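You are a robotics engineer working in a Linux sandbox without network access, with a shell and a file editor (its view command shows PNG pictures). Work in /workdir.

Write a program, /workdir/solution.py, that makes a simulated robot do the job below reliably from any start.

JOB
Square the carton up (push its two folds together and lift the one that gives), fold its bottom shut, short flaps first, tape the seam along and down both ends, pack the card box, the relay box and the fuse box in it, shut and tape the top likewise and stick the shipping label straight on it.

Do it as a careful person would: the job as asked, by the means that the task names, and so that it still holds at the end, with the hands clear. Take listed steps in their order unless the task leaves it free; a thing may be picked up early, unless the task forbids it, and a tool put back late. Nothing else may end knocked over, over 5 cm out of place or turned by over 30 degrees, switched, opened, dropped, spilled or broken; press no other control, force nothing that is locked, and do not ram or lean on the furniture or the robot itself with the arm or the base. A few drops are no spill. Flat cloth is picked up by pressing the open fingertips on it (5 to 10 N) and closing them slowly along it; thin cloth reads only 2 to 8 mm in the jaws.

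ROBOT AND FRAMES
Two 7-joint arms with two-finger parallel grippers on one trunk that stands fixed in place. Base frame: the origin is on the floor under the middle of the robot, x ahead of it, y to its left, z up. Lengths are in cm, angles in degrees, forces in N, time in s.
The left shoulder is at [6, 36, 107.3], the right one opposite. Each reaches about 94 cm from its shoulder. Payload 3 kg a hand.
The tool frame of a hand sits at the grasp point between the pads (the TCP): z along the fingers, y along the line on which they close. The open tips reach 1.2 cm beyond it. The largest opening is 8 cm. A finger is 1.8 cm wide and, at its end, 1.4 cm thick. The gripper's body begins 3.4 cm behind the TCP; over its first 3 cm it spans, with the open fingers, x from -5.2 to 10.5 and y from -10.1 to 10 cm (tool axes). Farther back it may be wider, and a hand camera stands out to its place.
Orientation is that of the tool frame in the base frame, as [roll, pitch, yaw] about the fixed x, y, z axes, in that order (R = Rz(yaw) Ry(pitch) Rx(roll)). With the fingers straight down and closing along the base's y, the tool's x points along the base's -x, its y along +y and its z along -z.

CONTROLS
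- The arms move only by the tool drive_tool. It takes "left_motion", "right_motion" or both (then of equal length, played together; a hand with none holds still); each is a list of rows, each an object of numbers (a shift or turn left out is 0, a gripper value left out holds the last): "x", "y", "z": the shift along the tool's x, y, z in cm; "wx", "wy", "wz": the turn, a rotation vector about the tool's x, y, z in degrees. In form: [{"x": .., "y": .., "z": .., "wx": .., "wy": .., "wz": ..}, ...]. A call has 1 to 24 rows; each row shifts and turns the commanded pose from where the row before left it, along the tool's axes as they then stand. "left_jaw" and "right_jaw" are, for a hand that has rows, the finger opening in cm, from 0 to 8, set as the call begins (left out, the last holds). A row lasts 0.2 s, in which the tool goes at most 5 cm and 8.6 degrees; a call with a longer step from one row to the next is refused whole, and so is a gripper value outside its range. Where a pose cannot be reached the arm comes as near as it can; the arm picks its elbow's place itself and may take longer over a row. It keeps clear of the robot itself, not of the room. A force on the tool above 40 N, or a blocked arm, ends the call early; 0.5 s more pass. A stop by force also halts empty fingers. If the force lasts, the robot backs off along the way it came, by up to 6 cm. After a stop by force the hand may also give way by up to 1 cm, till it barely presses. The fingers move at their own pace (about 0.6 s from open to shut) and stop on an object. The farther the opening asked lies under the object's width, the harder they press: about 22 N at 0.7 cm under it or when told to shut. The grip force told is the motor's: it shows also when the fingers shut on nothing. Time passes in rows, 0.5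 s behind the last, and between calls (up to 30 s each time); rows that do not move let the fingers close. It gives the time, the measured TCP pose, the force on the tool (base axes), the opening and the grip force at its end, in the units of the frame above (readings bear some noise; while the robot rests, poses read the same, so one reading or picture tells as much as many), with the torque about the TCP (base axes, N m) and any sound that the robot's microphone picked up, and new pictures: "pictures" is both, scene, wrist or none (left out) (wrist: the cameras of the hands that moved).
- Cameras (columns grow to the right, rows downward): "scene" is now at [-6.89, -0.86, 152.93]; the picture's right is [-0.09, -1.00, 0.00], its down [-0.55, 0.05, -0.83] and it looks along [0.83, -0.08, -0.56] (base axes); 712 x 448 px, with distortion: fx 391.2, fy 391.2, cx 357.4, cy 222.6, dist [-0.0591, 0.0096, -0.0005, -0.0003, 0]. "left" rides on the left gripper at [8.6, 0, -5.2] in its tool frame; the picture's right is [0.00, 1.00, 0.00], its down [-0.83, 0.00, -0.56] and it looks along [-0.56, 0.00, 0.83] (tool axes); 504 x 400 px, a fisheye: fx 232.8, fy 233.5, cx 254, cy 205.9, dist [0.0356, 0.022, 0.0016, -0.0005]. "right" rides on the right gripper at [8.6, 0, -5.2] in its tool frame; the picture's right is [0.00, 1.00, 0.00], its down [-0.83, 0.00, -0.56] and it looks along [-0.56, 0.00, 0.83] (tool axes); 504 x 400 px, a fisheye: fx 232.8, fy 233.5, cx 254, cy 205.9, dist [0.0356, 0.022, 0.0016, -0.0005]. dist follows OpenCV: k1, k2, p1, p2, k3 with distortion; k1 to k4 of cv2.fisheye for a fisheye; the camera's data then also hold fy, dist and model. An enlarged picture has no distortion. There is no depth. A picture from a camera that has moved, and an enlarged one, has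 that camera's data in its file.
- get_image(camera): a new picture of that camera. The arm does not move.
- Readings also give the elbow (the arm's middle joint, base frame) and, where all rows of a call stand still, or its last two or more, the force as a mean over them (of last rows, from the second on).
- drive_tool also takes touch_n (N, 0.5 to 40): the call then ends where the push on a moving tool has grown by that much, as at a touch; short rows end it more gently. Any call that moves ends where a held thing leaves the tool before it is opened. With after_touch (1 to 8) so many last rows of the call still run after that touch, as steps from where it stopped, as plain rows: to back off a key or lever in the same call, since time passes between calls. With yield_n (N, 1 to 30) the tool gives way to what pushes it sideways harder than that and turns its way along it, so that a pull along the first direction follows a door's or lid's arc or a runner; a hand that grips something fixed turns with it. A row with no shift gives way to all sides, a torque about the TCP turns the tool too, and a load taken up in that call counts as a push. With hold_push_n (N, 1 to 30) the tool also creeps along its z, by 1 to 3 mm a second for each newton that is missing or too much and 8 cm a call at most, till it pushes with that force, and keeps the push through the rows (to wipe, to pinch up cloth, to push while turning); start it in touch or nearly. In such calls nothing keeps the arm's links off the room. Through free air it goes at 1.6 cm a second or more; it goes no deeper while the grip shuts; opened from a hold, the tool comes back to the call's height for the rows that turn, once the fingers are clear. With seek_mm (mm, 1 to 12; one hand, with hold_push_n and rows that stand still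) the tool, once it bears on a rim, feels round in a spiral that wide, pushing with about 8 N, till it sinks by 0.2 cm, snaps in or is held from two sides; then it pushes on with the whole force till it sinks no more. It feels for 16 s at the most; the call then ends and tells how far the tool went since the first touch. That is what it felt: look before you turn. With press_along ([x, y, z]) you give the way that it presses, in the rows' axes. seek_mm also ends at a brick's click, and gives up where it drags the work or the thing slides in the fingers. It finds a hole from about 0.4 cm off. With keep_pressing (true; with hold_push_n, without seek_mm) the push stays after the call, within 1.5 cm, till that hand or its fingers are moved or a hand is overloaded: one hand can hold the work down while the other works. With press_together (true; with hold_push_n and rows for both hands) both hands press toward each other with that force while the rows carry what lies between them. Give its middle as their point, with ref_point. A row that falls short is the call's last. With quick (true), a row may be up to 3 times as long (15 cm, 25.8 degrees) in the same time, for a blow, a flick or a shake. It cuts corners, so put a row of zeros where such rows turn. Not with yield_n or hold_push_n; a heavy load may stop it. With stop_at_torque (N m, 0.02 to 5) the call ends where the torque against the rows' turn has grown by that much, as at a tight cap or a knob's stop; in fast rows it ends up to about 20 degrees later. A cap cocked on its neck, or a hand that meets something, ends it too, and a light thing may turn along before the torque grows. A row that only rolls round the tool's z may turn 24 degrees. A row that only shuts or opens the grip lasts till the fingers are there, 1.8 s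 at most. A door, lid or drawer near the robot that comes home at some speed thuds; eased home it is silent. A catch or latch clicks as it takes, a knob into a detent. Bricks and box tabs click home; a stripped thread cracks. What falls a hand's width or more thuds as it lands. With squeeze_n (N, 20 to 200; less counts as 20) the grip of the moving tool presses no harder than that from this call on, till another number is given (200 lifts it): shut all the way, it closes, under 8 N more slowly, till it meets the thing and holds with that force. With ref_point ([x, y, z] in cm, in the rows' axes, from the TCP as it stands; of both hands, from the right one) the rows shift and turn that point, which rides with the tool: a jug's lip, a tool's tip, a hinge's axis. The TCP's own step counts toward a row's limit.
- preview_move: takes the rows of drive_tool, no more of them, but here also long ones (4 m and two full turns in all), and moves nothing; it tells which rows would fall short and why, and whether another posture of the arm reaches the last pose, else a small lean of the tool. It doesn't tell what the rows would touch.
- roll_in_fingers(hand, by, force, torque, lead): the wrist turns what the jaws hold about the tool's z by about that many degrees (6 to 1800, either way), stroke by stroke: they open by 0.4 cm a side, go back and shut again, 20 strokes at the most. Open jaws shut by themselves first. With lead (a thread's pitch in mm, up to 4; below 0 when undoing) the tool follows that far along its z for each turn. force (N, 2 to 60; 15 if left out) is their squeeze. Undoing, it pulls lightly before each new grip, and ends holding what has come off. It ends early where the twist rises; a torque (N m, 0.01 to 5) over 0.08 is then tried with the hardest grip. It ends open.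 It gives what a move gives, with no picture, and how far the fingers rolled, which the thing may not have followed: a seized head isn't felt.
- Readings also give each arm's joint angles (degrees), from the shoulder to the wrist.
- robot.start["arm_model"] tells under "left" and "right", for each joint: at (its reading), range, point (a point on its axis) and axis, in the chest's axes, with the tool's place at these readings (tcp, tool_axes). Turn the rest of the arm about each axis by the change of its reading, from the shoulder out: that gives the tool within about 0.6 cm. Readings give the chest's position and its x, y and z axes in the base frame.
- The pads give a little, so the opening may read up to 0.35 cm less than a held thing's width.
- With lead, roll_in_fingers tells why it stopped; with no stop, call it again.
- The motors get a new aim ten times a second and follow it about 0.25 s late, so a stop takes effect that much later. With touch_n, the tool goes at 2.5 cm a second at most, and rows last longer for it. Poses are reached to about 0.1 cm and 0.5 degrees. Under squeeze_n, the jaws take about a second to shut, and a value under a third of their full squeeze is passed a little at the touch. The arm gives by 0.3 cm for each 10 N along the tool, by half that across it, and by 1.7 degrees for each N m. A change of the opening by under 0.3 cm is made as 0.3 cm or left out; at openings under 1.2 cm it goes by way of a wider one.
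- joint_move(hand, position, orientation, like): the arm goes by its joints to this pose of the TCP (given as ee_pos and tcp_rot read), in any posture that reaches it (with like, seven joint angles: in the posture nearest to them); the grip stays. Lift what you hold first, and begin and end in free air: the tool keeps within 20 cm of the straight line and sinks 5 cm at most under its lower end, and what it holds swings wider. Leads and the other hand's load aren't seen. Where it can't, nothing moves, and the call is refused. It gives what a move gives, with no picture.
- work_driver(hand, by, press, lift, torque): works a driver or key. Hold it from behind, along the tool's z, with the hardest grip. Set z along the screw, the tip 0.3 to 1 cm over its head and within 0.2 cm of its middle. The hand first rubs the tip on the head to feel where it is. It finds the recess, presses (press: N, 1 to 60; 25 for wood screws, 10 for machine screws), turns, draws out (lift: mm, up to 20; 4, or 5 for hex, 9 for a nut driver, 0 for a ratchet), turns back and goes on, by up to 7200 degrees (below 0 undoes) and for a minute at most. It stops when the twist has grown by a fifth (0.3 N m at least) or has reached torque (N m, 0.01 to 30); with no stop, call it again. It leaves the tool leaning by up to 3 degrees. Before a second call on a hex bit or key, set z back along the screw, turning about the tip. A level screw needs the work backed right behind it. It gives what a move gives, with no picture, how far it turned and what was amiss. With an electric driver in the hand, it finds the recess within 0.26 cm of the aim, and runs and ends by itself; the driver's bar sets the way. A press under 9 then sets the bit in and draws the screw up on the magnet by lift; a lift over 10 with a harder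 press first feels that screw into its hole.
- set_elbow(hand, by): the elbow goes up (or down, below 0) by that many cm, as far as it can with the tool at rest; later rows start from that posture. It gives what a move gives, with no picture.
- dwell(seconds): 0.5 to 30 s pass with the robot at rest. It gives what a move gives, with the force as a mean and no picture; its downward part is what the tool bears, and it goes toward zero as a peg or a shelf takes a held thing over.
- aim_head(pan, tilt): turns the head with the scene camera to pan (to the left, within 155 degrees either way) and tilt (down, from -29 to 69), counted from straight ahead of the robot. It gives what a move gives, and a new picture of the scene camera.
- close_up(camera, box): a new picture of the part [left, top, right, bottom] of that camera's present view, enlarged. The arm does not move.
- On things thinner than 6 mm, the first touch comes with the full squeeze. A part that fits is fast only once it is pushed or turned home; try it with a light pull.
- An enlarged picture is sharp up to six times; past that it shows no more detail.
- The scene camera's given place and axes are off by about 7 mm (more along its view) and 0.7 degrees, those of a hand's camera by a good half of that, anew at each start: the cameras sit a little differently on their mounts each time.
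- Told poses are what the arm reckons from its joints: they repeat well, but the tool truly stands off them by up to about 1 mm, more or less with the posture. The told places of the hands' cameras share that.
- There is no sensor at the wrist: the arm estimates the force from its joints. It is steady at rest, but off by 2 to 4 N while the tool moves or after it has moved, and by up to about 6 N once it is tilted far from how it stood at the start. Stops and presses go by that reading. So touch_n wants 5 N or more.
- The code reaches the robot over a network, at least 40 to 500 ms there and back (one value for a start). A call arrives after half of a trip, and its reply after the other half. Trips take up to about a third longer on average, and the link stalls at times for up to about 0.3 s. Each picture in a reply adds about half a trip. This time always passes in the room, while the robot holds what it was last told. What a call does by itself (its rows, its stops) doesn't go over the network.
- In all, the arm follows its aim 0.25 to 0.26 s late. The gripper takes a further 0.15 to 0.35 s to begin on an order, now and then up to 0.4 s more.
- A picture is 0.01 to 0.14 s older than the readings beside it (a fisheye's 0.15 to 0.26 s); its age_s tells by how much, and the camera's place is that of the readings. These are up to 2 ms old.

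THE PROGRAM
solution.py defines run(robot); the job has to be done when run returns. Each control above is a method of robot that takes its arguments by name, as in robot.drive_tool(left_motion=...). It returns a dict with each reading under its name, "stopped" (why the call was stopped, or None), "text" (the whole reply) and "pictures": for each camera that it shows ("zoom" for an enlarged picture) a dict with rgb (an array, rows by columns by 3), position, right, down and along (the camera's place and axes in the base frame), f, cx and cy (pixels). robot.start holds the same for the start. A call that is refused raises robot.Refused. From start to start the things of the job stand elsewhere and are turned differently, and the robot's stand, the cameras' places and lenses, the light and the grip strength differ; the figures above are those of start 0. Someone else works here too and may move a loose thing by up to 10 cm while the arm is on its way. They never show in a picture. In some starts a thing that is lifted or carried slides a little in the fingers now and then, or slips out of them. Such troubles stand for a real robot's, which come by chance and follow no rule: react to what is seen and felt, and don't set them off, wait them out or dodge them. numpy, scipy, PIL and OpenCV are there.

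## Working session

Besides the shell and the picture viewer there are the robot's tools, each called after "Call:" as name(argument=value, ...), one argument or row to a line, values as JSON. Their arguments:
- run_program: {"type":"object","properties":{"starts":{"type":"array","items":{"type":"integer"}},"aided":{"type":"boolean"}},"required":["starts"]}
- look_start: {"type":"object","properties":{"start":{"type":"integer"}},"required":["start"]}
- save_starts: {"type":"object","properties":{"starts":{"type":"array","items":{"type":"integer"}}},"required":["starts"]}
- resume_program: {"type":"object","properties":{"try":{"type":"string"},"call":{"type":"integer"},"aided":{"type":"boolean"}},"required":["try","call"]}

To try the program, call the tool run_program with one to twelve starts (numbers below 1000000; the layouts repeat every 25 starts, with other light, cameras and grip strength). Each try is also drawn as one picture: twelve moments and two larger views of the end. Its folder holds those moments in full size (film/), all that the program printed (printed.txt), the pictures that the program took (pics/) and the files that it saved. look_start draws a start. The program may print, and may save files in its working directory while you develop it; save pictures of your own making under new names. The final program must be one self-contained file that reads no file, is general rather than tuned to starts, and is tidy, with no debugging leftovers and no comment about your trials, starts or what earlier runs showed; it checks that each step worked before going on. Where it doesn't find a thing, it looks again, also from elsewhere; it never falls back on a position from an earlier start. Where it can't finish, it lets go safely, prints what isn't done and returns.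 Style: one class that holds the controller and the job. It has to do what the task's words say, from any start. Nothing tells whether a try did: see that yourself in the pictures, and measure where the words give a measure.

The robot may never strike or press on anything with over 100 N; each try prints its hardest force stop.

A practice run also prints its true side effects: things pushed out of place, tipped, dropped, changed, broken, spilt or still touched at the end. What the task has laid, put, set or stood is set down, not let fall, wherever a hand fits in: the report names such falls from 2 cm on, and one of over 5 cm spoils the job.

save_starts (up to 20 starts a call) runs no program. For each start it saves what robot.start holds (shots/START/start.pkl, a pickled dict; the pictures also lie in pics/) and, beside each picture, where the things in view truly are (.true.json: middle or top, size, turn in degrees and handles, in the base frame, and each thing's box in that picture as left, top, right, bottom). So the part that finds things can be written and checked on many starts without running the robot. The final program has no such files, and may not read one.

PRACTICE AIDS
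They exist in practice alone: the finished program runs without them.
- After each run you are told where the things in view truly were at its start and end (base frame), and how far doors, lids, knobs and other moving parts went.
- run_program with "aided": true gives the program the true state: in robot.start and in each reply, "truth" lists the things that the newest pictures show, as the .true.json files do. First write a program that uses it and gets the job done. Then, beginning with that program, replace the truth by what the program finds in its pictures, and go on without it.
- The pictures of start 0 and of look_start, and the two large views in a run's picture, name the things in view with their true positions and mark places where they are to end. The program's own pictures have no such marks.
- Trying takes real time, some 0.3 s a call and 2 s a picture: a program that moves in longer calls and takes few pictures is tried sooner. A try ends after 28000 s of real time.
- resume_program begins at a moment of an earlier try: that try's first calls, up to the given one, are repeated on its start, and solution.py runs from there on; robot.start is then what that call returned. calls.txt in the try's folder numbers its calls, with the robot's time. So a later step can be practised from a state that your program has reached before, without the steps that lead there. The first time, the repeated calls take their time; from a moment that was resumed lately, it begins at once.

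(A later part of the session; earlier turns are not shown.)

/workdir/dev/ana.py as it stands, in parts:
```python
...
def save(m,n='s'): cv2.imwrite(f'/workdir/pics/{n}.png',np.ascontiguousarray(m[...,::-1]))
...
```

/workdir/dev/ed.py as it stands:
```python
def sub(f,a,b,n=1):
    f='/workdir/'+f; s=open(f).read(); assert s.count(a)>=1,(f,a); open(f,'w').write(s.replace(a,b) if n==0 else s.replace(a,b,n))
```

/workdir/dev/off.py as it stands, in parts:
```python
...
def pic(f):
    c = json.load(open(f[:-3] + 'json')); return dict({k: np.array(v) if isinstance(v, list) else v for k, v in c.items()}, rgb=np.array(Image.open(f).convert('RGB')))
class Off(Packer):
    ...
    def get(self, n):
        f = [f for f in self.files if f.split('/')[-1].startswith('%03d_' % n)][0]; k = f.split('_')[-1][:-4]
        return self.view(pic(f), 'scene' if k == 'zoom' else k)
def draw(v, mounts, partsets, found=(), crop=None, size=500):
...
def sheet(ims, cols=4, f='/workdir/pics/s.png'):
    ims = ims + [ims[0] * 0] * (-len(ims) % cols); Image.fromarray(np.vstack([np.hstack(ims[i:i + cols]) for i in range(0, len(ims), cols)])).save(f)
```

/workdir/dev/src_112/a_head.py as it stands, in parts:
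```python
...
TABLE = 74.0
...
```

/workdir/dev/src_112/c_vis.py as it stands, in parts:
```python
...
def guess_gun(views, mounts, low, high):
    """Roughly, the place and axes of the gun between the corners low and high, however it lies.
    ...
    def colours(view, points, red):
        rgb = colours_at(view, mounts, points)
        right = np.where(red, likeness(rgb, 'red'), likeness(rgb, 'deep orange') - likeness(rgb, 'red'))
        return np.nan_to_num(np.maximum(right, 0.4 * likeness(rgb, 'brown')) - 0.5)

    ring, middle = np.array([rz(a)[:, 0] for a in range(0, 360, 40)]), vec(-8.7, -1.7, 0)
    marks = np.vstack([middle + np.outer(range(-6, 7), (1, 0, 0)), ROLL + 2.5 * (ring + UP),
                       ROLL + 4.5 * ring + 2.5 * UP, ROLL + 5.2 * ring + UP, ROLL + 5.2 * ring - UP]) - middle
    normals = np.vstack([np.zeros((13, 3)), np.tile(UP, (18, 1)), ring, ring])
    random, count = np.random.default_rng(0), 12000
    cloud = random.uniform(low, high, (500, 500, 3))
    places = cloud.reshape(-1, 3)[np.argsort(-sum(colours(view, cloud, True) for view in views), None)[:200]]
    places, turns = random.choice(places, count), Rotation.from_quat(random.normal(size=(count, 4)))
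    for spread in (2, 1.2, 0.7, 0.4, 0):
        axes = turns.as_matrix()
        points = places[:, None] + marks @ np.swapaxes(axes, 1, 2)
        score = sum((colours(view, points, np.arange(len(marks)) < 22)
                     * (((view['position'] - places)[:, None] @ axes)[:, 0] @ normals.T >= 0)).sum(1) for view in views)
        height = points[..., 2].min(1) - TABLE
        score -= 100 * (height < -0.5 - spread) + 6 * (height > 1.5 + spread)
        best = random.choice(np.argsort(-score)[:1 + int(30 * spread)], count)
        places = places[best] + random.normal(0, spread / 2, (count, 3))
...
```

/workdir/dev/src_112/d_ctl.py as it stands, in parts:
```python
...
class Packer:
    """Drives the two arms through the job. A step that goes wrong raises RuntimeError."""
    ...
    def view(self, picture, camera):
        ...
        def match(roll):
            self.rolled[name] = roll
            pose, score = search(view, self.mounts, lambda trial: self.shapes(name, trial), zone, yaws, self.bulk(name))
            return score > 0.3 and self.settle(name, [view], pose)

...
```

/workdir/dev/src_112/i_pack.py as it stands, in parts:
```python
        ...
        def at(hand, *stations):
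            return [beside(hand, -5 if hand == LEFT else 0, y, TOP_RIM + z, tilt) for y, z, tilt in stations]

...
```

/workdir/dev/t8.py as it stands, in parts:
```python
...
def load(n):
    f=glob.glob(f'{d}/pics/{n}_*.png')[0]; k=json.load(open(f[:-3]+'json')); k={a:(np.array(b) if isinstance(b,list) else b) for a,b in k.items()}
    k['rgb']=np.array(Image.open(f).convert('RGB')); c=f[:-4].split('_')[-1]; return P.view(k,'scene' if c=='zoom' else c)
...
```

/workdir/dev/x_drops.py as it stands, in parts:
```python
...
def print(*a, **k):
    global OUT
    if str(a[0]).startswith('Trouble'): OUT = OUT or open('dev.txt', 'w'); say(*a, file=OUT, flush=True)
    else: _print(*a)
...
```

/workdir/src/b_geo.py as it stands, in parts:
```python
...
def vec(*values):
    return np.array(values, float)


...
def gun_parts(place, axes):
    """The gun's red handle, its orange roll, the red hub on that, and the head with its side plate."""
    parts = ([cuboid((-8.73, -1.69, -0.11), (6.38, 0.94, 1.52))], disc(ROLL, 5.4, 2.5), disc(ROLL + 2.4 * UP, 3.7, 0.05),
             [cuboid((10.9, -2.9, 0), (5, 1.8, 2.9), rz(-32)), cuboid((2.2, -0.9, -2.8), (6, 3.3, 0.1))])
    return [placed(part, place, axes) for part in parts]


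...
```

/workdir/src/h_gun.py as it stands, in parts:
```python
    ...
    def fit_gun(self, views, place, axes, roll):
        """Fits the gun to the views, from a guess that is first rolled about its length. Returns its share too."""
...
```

Call:
run_program(
  starts=[0,2,4,6,8,12,16,19],
  aided=true,
)

```text
start 0: the program ran to its end; ended at 2292 s after 1180 calls; force stops 0; side effects: none; picture: runs/113_start0/film.png
truly, at the start (base frame, cm): card box middle [64.8, 27.5, 75.8], turned 29.0 degrees; carton inside top [72.0, -17.6, 82.8], turned -99.0 degrees; relay box middle [69.8, 1.3, 75.4], turned -180.0 degrees; fuse box middle [68.4, 10.9, 75.6], turned 76.0 degrees; shipping label middle [84.0, 4.9, 81.5], turned -79.0 degrees; carton back bottom flap middle [64.4, -33.5, 75.2], turned to 0.0 degrees (shut 90.0, open 0.0); carton front bottom flap middle [67.1, -16.8, 74.2], turned to 0.0 degrees (shut 90.0, open 0.0); carton right bottom flap middle [64.2, -37.0, 74.5], turned to -0.0 degrees (shut 90.0, open 0.0); carton left bottom flap middle [68.1, -13.3, 74.9], turned to 0.0 degrees (shut 90.0, open 0.0); carton back wall middle [73.6, -35.0, 75.2], turned to 178.0 degrees (shut 90.0, open 0.0); carton left wall middle [77.0, -14.8, 74.9], turned to 2.0 degrees (shut 90.0, open 0.0); label feeder middle [86.5, 5.4, 77.7], turned -79.0 degrees
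truly, at the end (base frame, cm): carton middle [68.9, -11.4, 79.2], turned -8.0 degrees; carton inside top [67.7, -20.0, 74.8], turned -8.0 degrees; shipping label middle [68.7, -15.8, 84.5], turned -98.0 degrees
truly, parts that move: carton back bottom flap turns from 90 (shut) to 0 (open) degrees: 0 at the start, -0.2 to 90.3 on the way, 90 at the end; carton front bottom flap turns from 90 (shut) to 0 (open) degrees: 0 at the start, -0.1 to 90.3 on the way, 90 at the end; carton right bottom flap turns from 90 (shut) to 0 (open) degrees: -0 at the start, -0.1 to 169 on the way, 89.7 at the end; carton left bottom flap turns from 90 (shut) to 0 (open) degrees: 0 at the start, 0 to 165.8 on the way, 89.8 at the end; carton back wall turns from 90 (shut) to 0 (open) degrees: 178 at the start, 46.1 to 178 on the way, 91.1 at the end; carton left wall turns from 90 (shut) to 0 (open) degrees: 2 at the start, 2 to 133.9 on the way, 88.9 at the end; carton back top flap turns from 90 (shut) to 0 (open) degrees: 0 at the start, -91.1 to 90.3 on the way, 90.1 at the end; carton front top flap turns from 90 (shut) to 0 (open) degrees: 0 at the start, -90.4 to 90.3 on the way, 90.2 at the end
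end at stage 16
drops 8 recovered 8

start 2: the program ran to its end; ended at 598 s after 362 calls; force stops 0; side effects: none; picture: runs/113_start2/film.png
truly, at the start (base frame, cm): carton middle [75.2, -18.3, 74.2], turned -106.0 degrees; card box middle [67.1, 0.8, 75.8], turned 3.0 degrees; carton inside top [70.9, -17.1, 82.8], turned -106.0 degrees; relay box middle [67.3, 8.5, 75.4], turned -4.0 degrees; fuse box middle [72.5, 20.1, 75.6], turned -163.0 degrees; shipping label middle [86.3, 7.1, 81.5], turned -77.0 degrees; carton back bottom flap middle [61.4, -32.0, 75.2], turned to 0.0 degrees (shut 90.0, open 0.0); carton right bottom flap middle [60.8, -35.5, 74.5], turned to -0.0 degrees (shut 90.0, open 0.0); carton front bottom flap middle [66.2, -15.7, 74.2], turned to 0.0 degrees (shut 90.0, open 0.0); carton left bottom flap middle [67.5, -12.4, 74.9], turned to 0.0 degrees (shut 90.0, open 0.0); carton back wall middle [70.4, -34.6, 75.2], turned to 178.0 degrees (shut 90.0, open 0.0); carton left wall middle [76.2, -15.0, 74.9], turned to 2.0 degrees (shut 90.0, open 0.0); label feeder middle [88.9, 7.7, 77.7], turned -77.0 degrees; carton back top flap middle [79.4, -37.3, 75.2], turned to 0.0 degrees (shut 90.0, open 0.0); carton front top flap middle [84.2, -21.0, 74.2], turned to 0.0 degrees (shut 90.0, open 0.0); carton left top flap middle [84.8, -17.5, 74.9], turned to 0.0 degrees (shut 90.0, open 0.0)
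truly, at the end (base frame, cm): carton middle [68.3, -10.1, 87.6], turned 177.0 degrees; card box middle [62.5, 27.0, 75.8], turned 0.0 degrees; carton inside top [67.8, -18.8, 92.1], turned 177.0 degrees; relay box middle [77.5, 30.0, 75.4], turned 0.0 degrees; fuse box middle [72.5, 20.1, 75.6], turned -163.0 degrees; shipping label middle [86.3, 7.1, 81.5], turned -77.0 degrees
truly, parts that move: carton back bottom flap turns from 90 (shut) to 0 (open) degrees: 0 at the start, -0.1 to 90.3 on the way, 51.3 at the end; carton right bottom flap turns from 90 (shut) to 0 (open) degrees: -0 at the start, -0 to 169.8 on the way, 89 at the end; carton front bottom flap turns from 90 (shut) to 0 (open) degrees: 0 at the start, 0 to 89.6 on the way, 51.6 at the end; carton left bottom flap turns from 90 (shut) to 0 (open) degrees: 0 at the start, 0 to 166.3 on the way, 88.9 at the end; carton back wall turns from 90 (shut) to 0 (open) degrees: 178 at the start, 46.3 to 178 on the way, 92.3 at the end; carton left wall turns from 90 (shut) to 0 (open) degrees: 2 at the start, 2 to 133.7 on the way, 87.7 at the end; carton back top flap turns from 90 (shut) to 0 (open) degrees: 0 at the start, -0.6 to 0.4 on the way, 0.2 at the end; carton front top flap turns from 90 (shut) to 0 (open) degrees: 0 at the start, 0 to 3.3 on the way, 2.8 at the end
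FAILED tape the bottom RuntimeError('given up') [('work', 1798)]
end at stage 6
drops 2 recovered 1

start 4: the program ran to its end; ended at 493 s after 309 calls; force stops 0; side effects: none; picture: runs/113_start4/film.png
truly, at the start (base frame, cm): carton middle [69.7, -19.7, 74.2], turned -75.0 degrees; card box middle [68.2, -1.7, 75.8], turned -2.0 degrees; carton inside top [65.4, -20.9, 82.8], turned -75.0 degrees; relay box middle [70.2, 13.7, 75.4], turned -9.0 degrees; fuse box middle [69.3, 24.4, 75.6], turned -81.0 degrees; shipping label middle [89.8, 4.4, 81.5], turned -118.0 degrees; carton back bottom flap middle [65.2, -38.6, 75.2], turned to 0.0 degrees (shut 90.0, open 0.0); carton front bottom flap middle [60.7, -22.2, 74.2], turned to 0.0 degrees (shut 90.0, open 0.0); carton left bottom flap middle [60.1, -18.7, 74.9], turned to 0.0 degrees (shut 90.0, open 0.0); carton back wall middle [74.2, -36.1, 75.2], turned to 178.0 degrees (shut 90.0, open 0.0); carton left wall middle [68.8, -16.3, 74.9], turned to 2.0 degrees (shut 90.0, open 0.0); carton back top flap middle [83.3, -33.6, 75.2], turned to 0.0 degrees (shut 90.0, open 0.0); carton front top flap middle [78.7, -17.2, 74.2], turned to 0.0 degrees (shut 90.0, open 0.0); carton left top flap middle [77.4, -14.0, 74.9], turned to 0.0 degrees (shut 90.0, open 0.0); label feeder middle [92.1, 3.2, 77.7], turned -118.0 degrees; red tape gun middle [80.8, -56.4, 76.9], turned 0.0 degrees
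truly, at the end (base frame, cm): carton middle [70.2, -3.1, 87.6], turned 170.0 degrees; card box middle [81.6, 18.1, 75.8], turned -45.0 degrees; carton inside top [68.7, -11.6, 92.1], turned 170.0 degrees; relay box middle [74.7, 10.4, 75.4], turned 0.0 degrees; fuse box middle [68.3, 25.8, 75.6], turned -90.0 degrees; shipping label middle [89.8, 4.4, 81.5], turned -118.0 degrees
truly, parts that move: carton back bottom flap turns from 90 (shut) to 0 (open) degrees: 0 at the start, -0.3 to 90.3 on the way, 50 at the end; carton front bottom flap turns from 90 (shut) to 0 (open) degrees: 0 at the start, 0 to 90 on the way, 50.3 at the end; carton left bottom flap turns from 90 (shut) to 0 (open) degrees: 0 at the start, 0 to 161.9 on the way, 88.5 at the end; carton back wall turns from 90 (shut) to 0 (open) degrees: 178 at the start, 46.9 to 178 on the way, 91.5 at the end; carton left wall turns from 90 (shut) to 0 (open) degrees: 2 at the start, 2 to 133.1 on the way, 88.5 at the end; carton back top flap turns from 90 (shut) to 0 (open) degrees: 0 at the start, -0.4 to 0.8 on the way, 0.4 at the end; carton front top flap turns from 90 (shut) to 0 (open) degrees: 0 at the start, 0 to 3.2 on the way, 1.8 at the end; carton left top flap turns from 90 (shut) to 0 (open) degrees: 0 at the start, 0 to 0 on the way, 0 at the end
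FAILED tape the bottom RuntimeError('given up') [('work', 1798)]
end at stage 6
drops 1 recovered 0

start 6: the program ran to its end; ended at 2734 s after 1293 calls; force stops 1, the hardest at 40 N; side effects: none; picture: runs/113_start6/film.png
truly, at the start (base frame, cm): carton middle [66.1, -23.3, 74.2], turned -87.0 degrees; card box middle [70.3, -0.7, 75.8], turned 2.0 degrees; carton inside top [61.6, -23.5, 82.8], turned -87.0 degrees; relay box middle [67.5, 24.6, 75.4], turned -122.0 degrees; fuse box middle [62.8, 9.2, 75.6], turned -171.0 degrees; shipping label middle [88.3, 2.1, 81.5], turned -55.0 degrees; carton back bottom flap middle [57.7, -40.7, 75.2], turned to 0.0 degrees (shut 90.0, open 0.0); carton back wall middle [67.0, -40.2, 75.2], turned to 178.0 degrees (shut 90.0, open 0.0); carton front bottom flap middle [56.7, -23.8, 74.2], turned to 0.0 degrees (shut 90.0, open 0.0); carton left bottom flap middle [56.9, -20.3, 74.9], turned to 0.0 degrees (shut 90.0, open 0.0); carton left wall middle [65.9, -19.8, 74.9], turned to 2.0 degrees (shut 90.0, open 0.0); carton back top flap middle [76.4, -39.7, 75.2], turned to 0.0 degrees (shut 90.0, open 0.0); carton front top flap middle [75.5, -22.7, 74.2], turned to 0.0 degrees (shut 90.0, open 0.0); carton left top flap middle [74.9, -19.3, 74.9], turned to 0.0 degrees (shut 90.0, open 0.0); label feeder middle [90.5, 3.6, 77.7], turned -55.0 degrees
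truly, at the end (base frame, cm): carton middle [68.6, -10.9, 79.2], turned -5.0 degrees; shipping label middle [68.6, -15.4, 84.5], turned -96.0 degrees
truly, parts that move: carton back bottom flap turns from 90 (shut) to 0 (open) degrees: 0 at the start, -0.1 to 90.3 on the way, 90 at the end; carton back wall turns from 90 (shut) to 0 (open) degrees: 178 at the start, 47 to 178 on the way, 91.7 at the end; carton front bottom flap turns from 90 (shut) to 0 (open) degrees: 0 at the start, 0 to 90.3 on the way, 90 at the end; carton left bottom flap turns from 90 (shut) to 0 (open) degrees: 0 at the start, 0 to 165.6 on the way, 89.8 at the end; carton left wall turns from 90 (shut) to 0 (open) degrees: 2 at the start, 2 to 133 on the way, 88.3 at the end; carton back top flap turns from 90 (shut) to 0 (open) degrees: 0 at the start, -91.4 to 90.3 on the way, 89.9 at the end; carton front top flap turns from 90 (shut) to 0 (open) degrees: 0 at the start, -91.7 to 90.3 on the way, 90.2 at the end; carton left top flap turns from 90 (shut) to 0 (open) degrees: 0 at the start, 0 to 125.1 on the way, 89.9 at the end
end at stage 16
drops 10 recovered 10

start 8: the program ran to its end; ended at 496 s after 282 calls; force stops 0; side effects: none; picture: runs/113_start8/film.png
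truly, at the start (base frame, cm): carton middle [73.1, -32.5, 74.2], turned -78.0 degrees; card box middle [66.6, 8.6, 75.8], turned -179.0 degrees; carton inside top [68.7, -33.4, 82.8], turned -78.0 degrees; relay box middle [62.1, -2.2, 75.4], turned 4.0 degrees; fuse box middle [81.5, 12.0, 75.6], turned 134.0 degrees; shipping label middle [86.8, -3.4, 81.5], turned -98.0 degrees; carton left bottom flap middle [63.5, -31.0, 74.9], turned to 0.0 degrees (shut 90.0, open 0.0); carton front bottom flap middle [63.9, -34.5, 74.2], turned to 0.0 degrees (shut 90.0, open 0.0); carton back bottom flap middle [67.5, -51.1, 75.2], turned to 0.0 degrees (shut 90.0, open 0.0); carton left wall middle [72.3, -29.0, 74.9], turned to 2.0 degrees (shut 90.0, open 0.0); label feeder middle [89.3, -3.7, 77.7], turned -98.0 degrees; carton back wall middle [76.7, -49.1, 75.2], turned to 178.0 degrees (shut 90.0, open 0.0); carton left top flap middle [81.1, -27.1, 74.9], turned to 0.0 degrees (shut 90.0, open 0.0)
truly, at the end (base frame, cm): carton middle [69.0, -10.4, 87.6], turned 170.0 degrees; card box middle [67.0, 24.9, 75.8], turned -180.0 degrees; carton inside top [67.5, -18.9, 92.1], turned 170.0 degrees; relay box middle [81.9, 21.9, 75.4], turned 0.0 degrees; fuse box middle [81.5, 12.0, 75.6], turned 134.0 degrees; shipping label middle [86.8, -3.4, 81.5], turned -98.0 degrees
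truly, parts that move: carton left bottom flap turns from 90 (shut) to 0 (open) degrees: 0 at the start, 0 to 168.7 on the way, 88.5 at the end; carton front bottom flap turns from 90 (shut) to 0 (open) degrees: 0 at the start, -0.2 to 90.3 on the way, 50.8 at the end; carton back bottom flap turns from 90 (shut) to 0 (open) degrees: 0 at the start, -0.2 to 90.5 on the way, 53 at the end; carton left wall turns from 90 (shut) to 0 (open) degrees: 2 at the start, 2 to 134.3 on the way, 89.4 at the end; carton back wall turns from 90 (shut) to 0 (open) degrees: 178 at the start, 45.7 to 178 on the way, 90.6 at the end; carton left top flap turns from 90 (shut) to 0 (open) degrees: 0 at the start, 0 to 0 on the way, -0 at the end; carton front top flap turns from 90 (shut) to 0 (open) degrees: 0 at the start, 0 to 3.3 on the way, 2.3 at the end; carton back top flap turns from 90 (shut) to 0 (open) degrees: 0 at the start, -0.3 to 1.6 on the way, 1.2 at the end
FAILED tape the bottom RuntimeError('given up') [('work', 1798)]
end at stage 6
drops 1 recovered 0

start 12: the program ran to its end; ended at 1371 s after 762 calls; force stops 0; side effects: none; picture: runs/113_start12/film.png
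truly, at the start (base frame, cm): carton middle [73.8, -18.5, 74.2], turned -90.0 degrees; card box middle [68.3, 0.0, 75.8], turned 4.0 degrees; carton inside top [69.3, -18.5, 82.8], turned -90.0 degrees; relay box middle [62.1, 16.6, 75.4], turned 14.0 degrees; fuse box middle [76.8, 23.3, 75.6], turned -42.0 degrees; shipping label middle [86.8, 6.0, 81.5], turned -90.0 degrees; carton back bottom flap middle [64.4, -35.5, 75.2], turned to 0.0 degrees (shut 90.0, open 0.0); carton front bottom flap middle [64.4, -18.5, 74.2], turned to 0.0 degrees (shut 90.0, open 0.0); carton right bottom flap middle [64.8, -39.0, 74.5], turned to -0.0 degrees (shut 90.0, open 0.0); carton left bottom flap middle [64.8, -15.0, 74.9], turned to 0.0 degrees (shut 90.0, open 0.0); carton back wall middle [73.8, -35.5, 75.2], turned to 178.0 degrees (shut 90.0, open 0.0); carton left wall middle [73.8, -15.0, 74.9], turned to 2.0 degrees (shut 90.0, open 0.0); label feeder middle [89.4, 6.0, 77.7], turned -90.0 degrees; carton back top flap middle [83.2, -35.5, 75.2], turned to 0.0 degrees (shut 90.0, open 0.0); carton front top flap middle [83.2, -18.5, 74.2], turned to 0.0 degrees (shut 90.0, open 0.0)
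truly, at the end (base frame, cm): carton middle [68.8, -11.6, 87.6], turned 177.0 degrees; card box middle [62.3, 26.8, 75.8], turned 0.0 degrees; carton inside top [68.4, -20.3, 92.1], turned 177.0 degrees; relay box middle [74.3, 13.3, 75.4], turned 0.0 degrees; fuse box middle [76.8, 23.3, 75.6], turned -42.0 degrees; shipping label middle [86.8, 6.0, 81.5], turned -90.0 degrees
truly, parts that move: carton back bottom flap turns from 90 (shut) to 0 (open) degrees: 0 at the start, -0.1 to 90.3 on the way, 90.1 at the end; carton front bottom flap turns from 90 (shut) to 0 (open) degrees: 0 at the start, 0 to 90.3 on the way, 90.3 at the end; carton right bottom flap turns from 90 (shut) to 0 (open) degrees: -0 at the start, -0 to 169 on the way, 90 at the end; carton left bottom flap turns from 90 (shut) to 0 (open) degrees: 0 at the start, 0 to 164.7 on the way, 90 at the end; carton back wall turns from 90 (shut) to 0 (open) degrees: 178 at the start, 46.6 to 178 on the way, 90.3 at the end; carton left wall turns from 90 (shut) to 0 (open) degrees: 2 at the start, 2 to 133.4 on the way, 89.7 at the end; carton back top flap turns from 90 (shut) to 0 (open) degrees: 0 at the start, -0.8 to 1.7 on the way, 1.7 at the end; carton front top flap turns from 90 (shut) to 0 (open) degrees: 0 at the start, 0 to 5.2 on the way, 1.8 at the end
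FAILED tape the bottom RuntimeError('given up') [('work', 1798)]
end at stage 6
drops 4 recovered 3

start 16: the program ran to its end; ended at 666 s after 391 calls; force stops 0; side effects: none; picture: runs/113_start16/film.png
truly, at the start (base frame, cm): carton middle [69.7, -27.0, 74.2], turned -82.0 degrees; card box middle [69.3, 1.6, 75.8], turned -50.0 degrees; carton inside top [65.3, -27.6, 82.8], turned -82.0 degrees; relay box middle [84.8, 20.2, 75.4], turned 153.0 degrees; fuse box middle [67.5, 18.3, 75.6], turned 85.0 degrees; shipping label middle [88.6, -2.7, 81.5], turned -89.0 degrees; carton left bottom flap middle [60.3, -24.8, 74.9], turned to 0.0 degrees (shut 90.0, open 0.0); carton front bottom flap middle [60.4, -28.3, 74.2], turned to 0.0 degrees (shut 90.0, open 0.0); carton back bottom flap middle [62.8, -45.2, 75.2], turned to 0.0 degrees (shut 90.0, open 0.0); carton left wall middle [69.2, -23.5, 74.9], turned to 2.0 degrees (shut 90.0, open 0.0); carton back wall middle [72.1, -43.8, 75.2], turned to 178.0 degrees (shut 90.0, open 0.0)
truly, at the end (base frame, cm): carton middle [70.3, -10.7, 87.6], turned 170.0 degrees; card box middle [68.9, 28.5, 75.8], turned 0.0 degrees; carton inside top [68.9, -19.3, 92.1], turned 170.0 degrees; relay box middle [84.8, 20.2, 75.4], turned 153.0 degrees; fuse box middle [76.4, 13.6, 75.6], turned 90.0 degrees; shipping label middle [88.6, -2.7, 81.5], turned -89.0 degrees
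truly, parts that move: carton left bottom flap turns from 90 (shut) to 0 (open) degrees: 0 at the start, 0 to 171.5 on the way, 89.8 at the end; carton front bottom flap turns from 90 (shut) to 0 (open) degrees: 0 at the start, 0 to 89.3 on the way, 52.5 at the end; carton back bottom flap turns from 90 (shut) to 0 (open) degrees: 0 at the start, 0 to 90.3 on the way, 52.6 at the end; carton left wall turns from 90 (shut) to 0 (open) degrees: 2 at the start, 2 to 133.7 on the way, 88.3 at the end; carton back wall turns from 90 (shut) to 0 (open) degrees: 178 at the start, 46.3 to 178 on the way, 91.7 at the end; carton back top flap turns from 90 (shut) to 0 (open) degrees: 0 at the start, -0.8 to 2.5 on the way, 0.4 at the end; carton front top flap turns from 90 (shut) to 0 (open) degrees: 0 at the start, 0 to 3.4 on the way, 1.9 at the end; carton left top flap turns from 90 (shut) to 0 (open) degrees: 0 at the start, 0 to 0 on the way, 0 at the end
FAILED tape the bottom RuntimeError('given up') [('work', 1798)]
end at stage 6
drops 2 recovered 1

start 19: the program ran to its end; ended at 635 s after 377 calls; force stops 0; side effects: none; picture: runs/113_start19/film.png
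truly, at the start (base frame, cm): carton middle [76.1, -31.2, 74.2], turned -111.0 degrees; card box middle [65.1, -10.3, 75.8], turned 6.0 degrees; carton inside top [71.9, -29.6, 82.8], turned -111.0 degrees; relay box middle [63.2, -0.8, 75.4], turned -20.0 degrees; fuse box middle [74.0, 15.2, 75.6], turned -116.0 degrees; shipping label middle [86.6, -4.7, 81.5], turned -70.0 degrees; carton back bottom flap middle [61.3, -43.8, 75.2], turned to 0.0 degrees (shut 90.0, open 0.0); carton right bottom flap middle [60.5, -47.2, 74.5], turned to -0.0 degrees (shut 90.0, open 0.0); label feeder middle [89.0, -3.9, 77.7], turned -70.0 degrees; carton front bottom flap middle [67.3, -27.9, 74.2], turned to 0.0 degrees (shut 90.0, open 0.0); carton left bottom flap middle [68.9, -24.7, 74.9], turned to 0.0 degrees (shut 90.0, open 0.0); carton back wall middle [70.1, -47.1, 75.2], turned to 178.0 degrees (shut 90.0, open 0.0)
truly, at the end (base frame, cm): carton middle [68.9, -11.8, 87.6], turned 167.0 degrees; card box middle [65.5, 24.8, 75.8], turned 0.0 degrees; carton inside top [67.0, -20.2, 92.1], turned 167.0 degrees; relay box middle [80.5, 24.8, 75.4], turned 0.0 degrees; fuse box middle [74.0, 15.2, 75.6], turned -116.0 degrees; shipping label middle [86.6, -4.7, 81.5], turned -70.0 degrees; carton back bottom flap middle [65.3, -25.2, 95.3], turned to 52.4 degrees (shut 90.0, open 0.0); carton back wall middle [64.6, -28.6, 87.6], turned to 91.9 degrees (shut 90.0, open 0.0)
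truly, parts that move: carton back bottom flap turns from 90 (shut) to 0 (open) degrees: 0 at the start, -0.3 to 90.3 on the way, 52.4 at the end; carton right bottom flap turns from 90 (shut) to 0 (open) degrees: -0 at the start, -0.1 to 169.8 on the way, 88.8 at the end; carton front bottom flap turns from 90 (shut) to 0 (open) degrees: 0 at the start, 0 to 90 on the way, 52.5 at the end; carton left bottom flap turns from 90 (shut) to 0 (open) degrees: 0 at the start, -0.3 to 165.2 on the way, 88.8 at the end; carton back wall turns from 90 (shut) to 0 (open) degrees: 178 at the start, 46.6 to 178 on the way, 91.9 at the end; carton back top flap turns from 90 (shut) to 0 (open) degrees: 0 at the start, -1.3 to 1.3 on the way, 0.3 at the end; carton left wall turns from 90 (shut) to 0 (open) degrees: 2 at the start, 2 to 133.4 on the way, 88.1 at the end; carton front top flap turns from 90 (shut) to 0 (open) degrees: 0 at the start, -0.6 to 3.4 on the way, 2.6 at the end
FAILED tape the bottom RuntimeError('given up') [('work', 1798)]
end at stage 6
drops 2 recovered 1
```

```bash
cd /workdir; for s in 2 4 8 12 16 19; do echo "== $s"; grep -E "^DROP|spot #|option|^Trouble|^RETR|fit_gun" runs/113_start$s/dev.txt | tac | awk '{print} /^DROP/{exit}' | tac | grep -v fit_gun | cut -c1-130 | uniq | head -8; done
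python3 - <<'E'
from PIL import Image, ImageDraw; import glob
W=Image.new('RGB',(1500,800))
for k,s in enumerate((2,4,8,12,16,19)):
    im=Image.open(f'/workdir/runs/113_start{s}/film.png').crop((120,650,620,1000)); ImageDraw.Draw(im).text((4,4),str(s),fill='red'); W.paste(im,(k%3*500,k//3*350))
W.crop((0,0,1500,700)).save('/workdir/pics/s.png')
E
```

```text
== 2
DROP out row 18 of 20 call 272
Trouble: test drop
Trouble: the gun is not to be seen
== 4
DROP out row 16 of 21 call 214
Trouble: test drop
  spot #230 [ 84.4 -37.9  79. ] [ -91.  -22. -160.] true [84.5, -37.7, 78.9] carton [ 67. -20. -10.]
  option None
  spot #259 [ 84.5 -37.9  79. ] [ -91.  -21. -160.] true [84.5, -37.7, 78.9] carton [ 68. -12. -10.]
  option None
Trouble: the gun cannot be laid out again
  spot #274 [ 84.4 -37.9  79. ] [ -91.  -21. -160.] true [84.5, -37.7, 78.9] carton [ 68. -12. -10.]
== 8
DROP out row 11 of 22 call 200
Trouble: test drop
  spot #216 [ 77.6 -39.7  76.7] [175.  -3.  -9.] true [77.8, -39.6, 76.7] carton [ 67. -20. -10.]
  option (np.float64(14.15), 20, 180, 180, 0)
Trouble: stopped in row 7 (right hand): the arm was blocked (forearm on something outside); the commanded pose is now the measured
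  spot #235 [ 77.7 -39.7  76.7] [178.  -3.  -9.] true [77.8, -39.6, 76.7] carton [ 67. -20. -11.]
  option (np.float64(14.15), 20, 180, 180, 0)
Trouble: stopped in row 8 (right hand): the arm was blocked (forearm on something outside); the commanded pose is now the measured
== 12
DROP back row 14 of 21 call 671
Trouble: test drop
Trouble: the gun is not to be seen
== 16
DROP out row 17 of 20 call 301
Trouble: test drop
Trouble: the gun is not to be seen
== 19
DROP out row 13 of 22 call 287
Trouble: test drop
Trouble: the gun is not to be seen
```

View /workdir/pics/s.png

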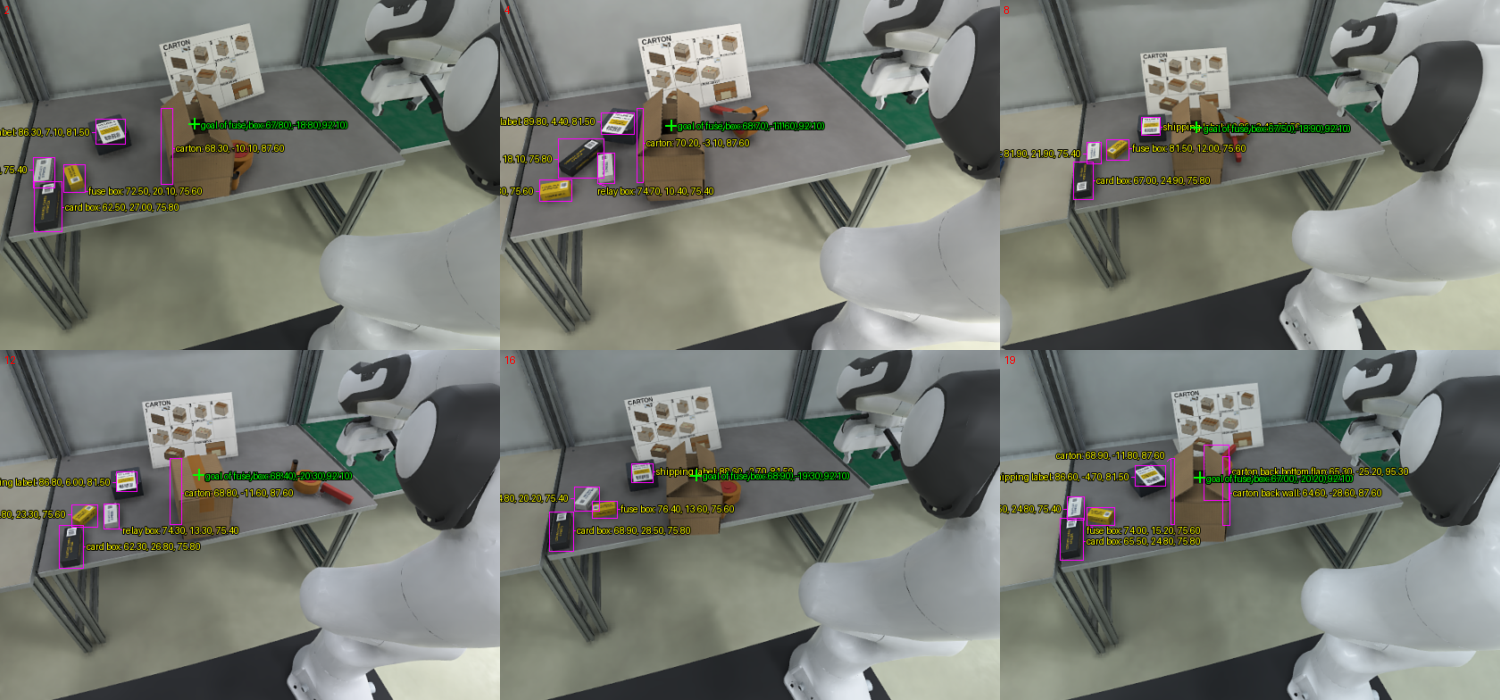

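```bash
cd /workdir && ls runs/113_start12/pics | tail -5; cat > dev/t17.py <<'E'
exec(open('/workdir/dev/off.py').read())
import re
def sets(run):
    """yields (Off, views, calls) for every spot_gun in a dev run"""
    d=glob.glob(f'/workdir/runs/{run}')[0]; at,head=pickle.load(open(d+'/at.pkl','rb'))
    calls=[l.split()[3] for l in open(d+'/calls.txt') if l[0].isdigit()]
    files=[f for f in sorted(glob.glob(d+'/pics/*.png'),key=lambda f:int(f.split('/')[-1].split('_')[0])) if '/000_' not in f]
    shots=[i+1 for i,c in enumerate(calls) if c in('get_image','close_up','aim_head')]
    assert len(shots)==len(files),(len(shots),len(files))
    last=None
    for l in open(d+'/dev.txt'):
        m=re.match(r'   fit fit_gun (\S+)',l)
    for k,f in enumerate(files):
        if 'zoom' in f and k+3<len(files) and all('right' in g for g in files[k+1:k+4]) and k>12 and at[shots[k]].get('load')in('gun',None) and at[shots[k]]['rim']:
            n=4
            while k+n<len(files) and 'right' in files[k+n] and n<6 and shots[k+n]-shots[k+n-1]<=4 and abs(pic(files[k+n])['along'][2]+0.83)<0.02: n+=1
            yield d,at[shots[k+3]],files[k:k+n],shots[k]
if __name__=='__main__':
    out=[]
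    for s in (0,2,4,6,8,12,16,19):
        seen=None
        for d,st,fs,c in sets(f'113_start{s}'): out.append((s,c,st,fs)); print(s,c,len(fs),end=' | ')
    pickle.dump(out,open('/workdir/dev/gunsets.pkl','wb'))
E
python3 dev/t17.py
```

```text
808_right.png
809_scene.json
809_scene.png
813_scene.json
813_scene.png
0 296 4 | 0 317 4 | 0 338 4 | 0 359 4 | 0 413 4 | 0 435 4 | 0 459 4 | 0 515 4 | 0 536 4 | 0 557 4 | 0 582 4 | 0 668 4 | 0 881 4 | 0 903 4 | 0 938 4 | 0 961 4 | 0 996 4 | 0 1019 4 | 0 1043 4 | 0 1108 4 | 2 203 4 | 2 224 4 | 2 279 6 | 2 300 6 | 2 321 6 | 2 342 6 | 4 221 4 | 4 250 4 | 4 265 4 | 4 280 4 | 4 295 4 | 6 234 4 | 6 255 4 | 6 277 4 | 6 298 4 | 6 353 4 | 6 374 4 | 6 395 4 | 6 419 4 | 6 454 4 | 6 477 4 | 6 498 4 | 6 554 4 | 6 575 4 | 6 597 4 | 6 618 4 | 6 683 4 | 6 896 4 | 6 918 4 | 6 942 4 | 6 977 4 | 6 999 4 | 6 1034 4 | 6 1057 4 | 6 1078 4 | 6 1114 4 | 6 1135 4 | 6 1157 4 | 6 1220 4 | 8 207 4 | 8 226 4 | 8 245 4 | 8 264 4 | 12 209 4 | 12 229 4 | 12 250 4 | 12 271 4 | 12 292 4 | 12 314 4 | 12 339 4 | 12 394 4 | 12 416 4 | 12 446 4 | 12 470 4 | 12 505 4 | 12 527 4 | 12 548 4 | 12 570 4 | 12 591 4 | 12 679 6 | 12 700 6 | 12 721 6 | 12 742 6 | 16 209 4 | 16 232 4 | 16 253 4 | 16 308 6 | 16 329 6 | 16 350 6 | 16 371 6 | 19 215 4 | 19 239 4 | 19 294 6 | 19 315 6 | 19 336 6 | 19 357 6 | 
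```

```bash
cd /workdir && cat > dev/t18.py <<'E'
exec(open('/workdir/dev/off.py').read())
import time
S=pickle.load(open('/workdir/dev/gunsets.pkl','rb')); E=lambda A:Rotation.from_matrix(A).as_euler('xyz',degrees=True).round(0)
def load(st,fs):
    o=Packer.__new__(Packer); o.__dict__.update(st); return o,[o.view(pic(f),'scene' if 'zoom' in f else 'right') for f in fs]
if __name__=='__main__':
  ims=[]
  for s,c,st,fs in S:
    if (s,c) not in ((2,279),(12,679),(16,308),(19,294)): continue
    o,views=load(st,fs); low, high = vec(o.front - 3, -88, TABLE), vec(100, -10, TABLE + 26)
    for n in (4,6):
        guess = guess_gun(views[:n], o.mounts, low, high)
        fits=[o.fit_gun(views[:n],*guess,r) for r in (0,35,-35)]; p,A,_=max(fits,key=lambda f:f[2])
        print(s,c,guess[0].round(1),E(guess[1]),[(int(E(f[1])[0]),round(float(f[2]),2)) for f in fits],p.round(1),E(A))
    g=gun_parts(p,A); crop=np.array(list(itertools.product((55,90),(-70 if s==12 else -50,-20),(74,80))),float)
    ims+=[draw(v,o.mounts,[g[0],g[1],g[3]],crop=crop,size=250) for v in views]
  sheet(ims,6)
E
python3 dev/t18.py
```

```text
2 279 [ 64.5 -35.6  86. ] [ 162.  -55. -107.] [(161, 0.22), (-157, 0.12), (153, 0.1)] [ 64.5 -37.7  85.3] [ 161.  -52. -110.]
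2 279 [ 64.  -35.9  85.5] [ 160.  -52. -114.] [(161, 0.17), (-162, 0.11), (118, 0.17)] [ 63.3 -33.7  85.4] [ 118.  -47. -139.]
12 679 [ 67.9 -64.   83.6] [-148.  -46.  149.] [(-161, 0.11), (-103, 0.1), (147, 0.16)] [ 67.8 -65.5  83.8] [147. -34. 166.]
12 679 [ 67.5 -63.7  84. ] [-148.  -47.  148.] [(177, 0.09), (-107, 0.09), (-167, 0.13)] [ 67.5 -63.5  84.5] [-167.  -39.  159.]
16 308 [ 68.  -32.9  84.9] [116. -37. 175.] [(99, 0.2), (149, 0.23), (99, 0.17)] [ 69.7 -32.5  84.5] [ 149.  -46. -164.]
16 308 [ 68.3 -33.2  85.6] [ 142.  -45. -179.] [(146, 0.19), (164, 0.13), (105, 0.09)] [ 68.2 -34.7  84.1] [ 146.  -42. -180.]
19 294 [ 90.3 -36.4  81.7] [-123.   41.   66.] [(-107, 0.29), (-102, 0.3), (-141, 0.35)] [ 89.6 -36.   81. ] [-141.   58.   91.]
19 294 [ 84.5 -33.   84.2] [ 176.  -46. -171.] [(-170, 0.15), (-155, 0.17), (159, 0.1)] [ 84.7 -34.1  83.7] [-155.  -52.  177.]
```

View /workdir/pics/s.png

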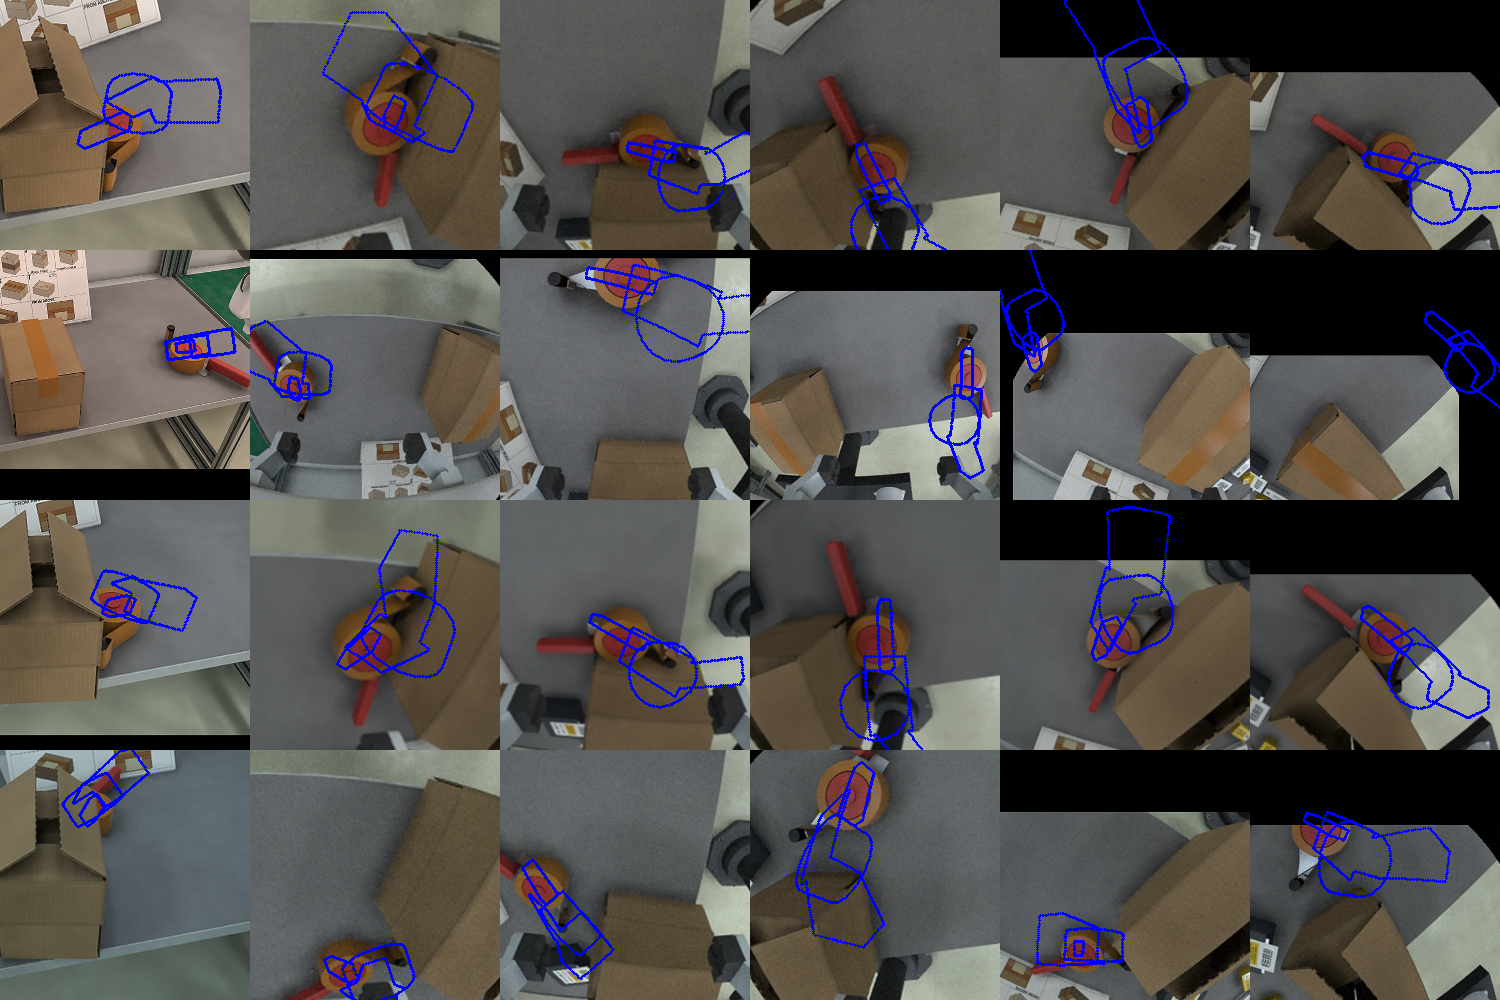

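```bash
cd /workdir && python3 - <<'E'
exec(open('/workdir/dev/ed.py').read())
sub('src/c_vis.py','''    random, count = np.random.default_rng(0), 12000
    cloud = random.uniform(low, high, (500, 500, 3))
    places = cloud.reshape(-1, 3)[np.argsort(-sum(colours(view, cloud, True) for view in views), None)[:200]]
    places, turns = random.choice(places, count), Rotation.from_quat(random.normal(size=(count, 4)))
''','''    random, count = np.random.default_rng(), 20000
    cloud = random.uniform(low, high, (500, 500, 3))
    reds = cloud.reshape(-1, 3)[np.argsort(-sum(colours(view, cloud, True) for view in views), None)[:400]]
    angles = random.uniform((-180, -60, -180), (180, 60, 180), (count, 3))
    angles[::2, 0] = random.choice((0, 180, 90, -90), count // 2)      # half of the poses are on a side or an edge
    angles[angles[:, 0] % 180 == 0, 1] = 0
    turns = Rotation.from_euler('xyz', angles, degrees=True)
    places = random.choice(reds, count) - turns.apply(random.choice(marks[:22], count))
''')
E
cat > dev/t19.py <<'E'
exec(open('/workdir/dev/t18.py').read().split("if __name__")[0])
part=int(sys.argv[1]); bad=[]; sh=[]
for s,c,st,fs in S[part::2]:
    o,views=load(st,fs); low, high = vec(o.front - 3, -88, TABLE), vec(100, -10, TABLE + 26)
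    guess = guess_gun(views[:4], o.mounts, low, high)
    fits=[o.fit_gun(views[:4],*guess,r) for r in (0,35,-35)]; p,A,share=max(fits,key=lambda f:f[2]); sh.append(share)
    if share<0.8: print(s,c,guess[0].round(1),E(guess[1]),[(int(E(f[1])[0]),round(float(f[2]),2)) for f in fits],p.round(1),E(A))
print(np.sort(sh).round(2))
E
time (OMP_NUM_THREADS=1 python3 dev/t19.py 0 > /tmp/a0 & OMP_NUM_THREADS=1 python3 dev/t19.py 1 > /tmp/a1; wait); cat /tmp/a0 /tmp/a1
```

```text
0 296 [ 71.5 -40.8  80.5] [-92. -30. -47.] [(-89, 0.77), (-89, 0.67), (-90, 0.76)] [ 71.9 -40.   79.1] [-89. -22. -47.]
0 996 [ 68.7 -50.8  77.1] [159.   1. 169.] [(154, 0.58), (-179, 0.73), (147, 0.55)] [ 68.3 -50.8  76.6] [-179.   -4.  168.]
12 271 [ 80.2 -55.3  77.2] [ 141.   -4. -149.] [(162, 0.53), (177, 0.77), (133, 0.41)] [ 80.2 -55.4  76.4] [ 177.   -4. -149.]
12 394 [ 70.7 -49.4  77.8] [169.  -1. 157.] [(-178, 0.79), (-177, 0.75), (144, 0.59)] [ 70.6 -49.3  76.7] [-178.   -4.  157.]
[0.73 0.77 0.77 0.79 0.83 0.85 0.86 0.87 0.88 0.88 0.89 0.89 0.89 0.89 0.89 0.89 0.9  0.9  0.91 0.91 0.92 0.92 0.93 0.93 0.93 0.93 0.93 0.93 0.94 0.94 0.94 0.94 0.95 0.95 0.95 0.95 0.95 0.95 0.95
 0.96 0.96 0.96 0.96 0.96 0.97 0.97 0.98 0.99]
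0 557 [ 68.4 -59.2  77. ] [150.  -4. -18.] [(146, 0.49), (176, 0.76), (136, 0.5)] [ 68.8 -59.5  76.6] [176.  -2. -17.]
12 250 [ 87.9 -42.1  77.5] [ 164.    3. -133.] [(179, 0.78), (-177, 0.75), (135, 0.38)] [ 87.8 -41.9  76.7] [ 179.   -3. -132.]
12 292 [ 71.3 -61.6  77. ] [ 164.    1. -155.] [(178, 0.75), (180, 0.76), (167, 0.58)] [ 70.7 -61.6  76.4] [ 180.   -5. -158.]
[0.76 0.76 0.78 0.82 0.83 0.84 0.84 0.85 0.86 0.87 0.88 0.88 0.88 0.89 0.9  0.9  0.9  0.91 0.91 0.91 0.91 0.92 0.92 0.92 0.93 0.93 0.93 0.93 0.93 0.93 0.93 0.93 0.94 0.94 0.94 0.95 0.95 0.95 0.95
 0.95 0.95 0.95 0.95 0.95 0.96 0.96 0.96 0.98]
real	2m36.175s
user	4m26.158s
sys	0m13.434s
```

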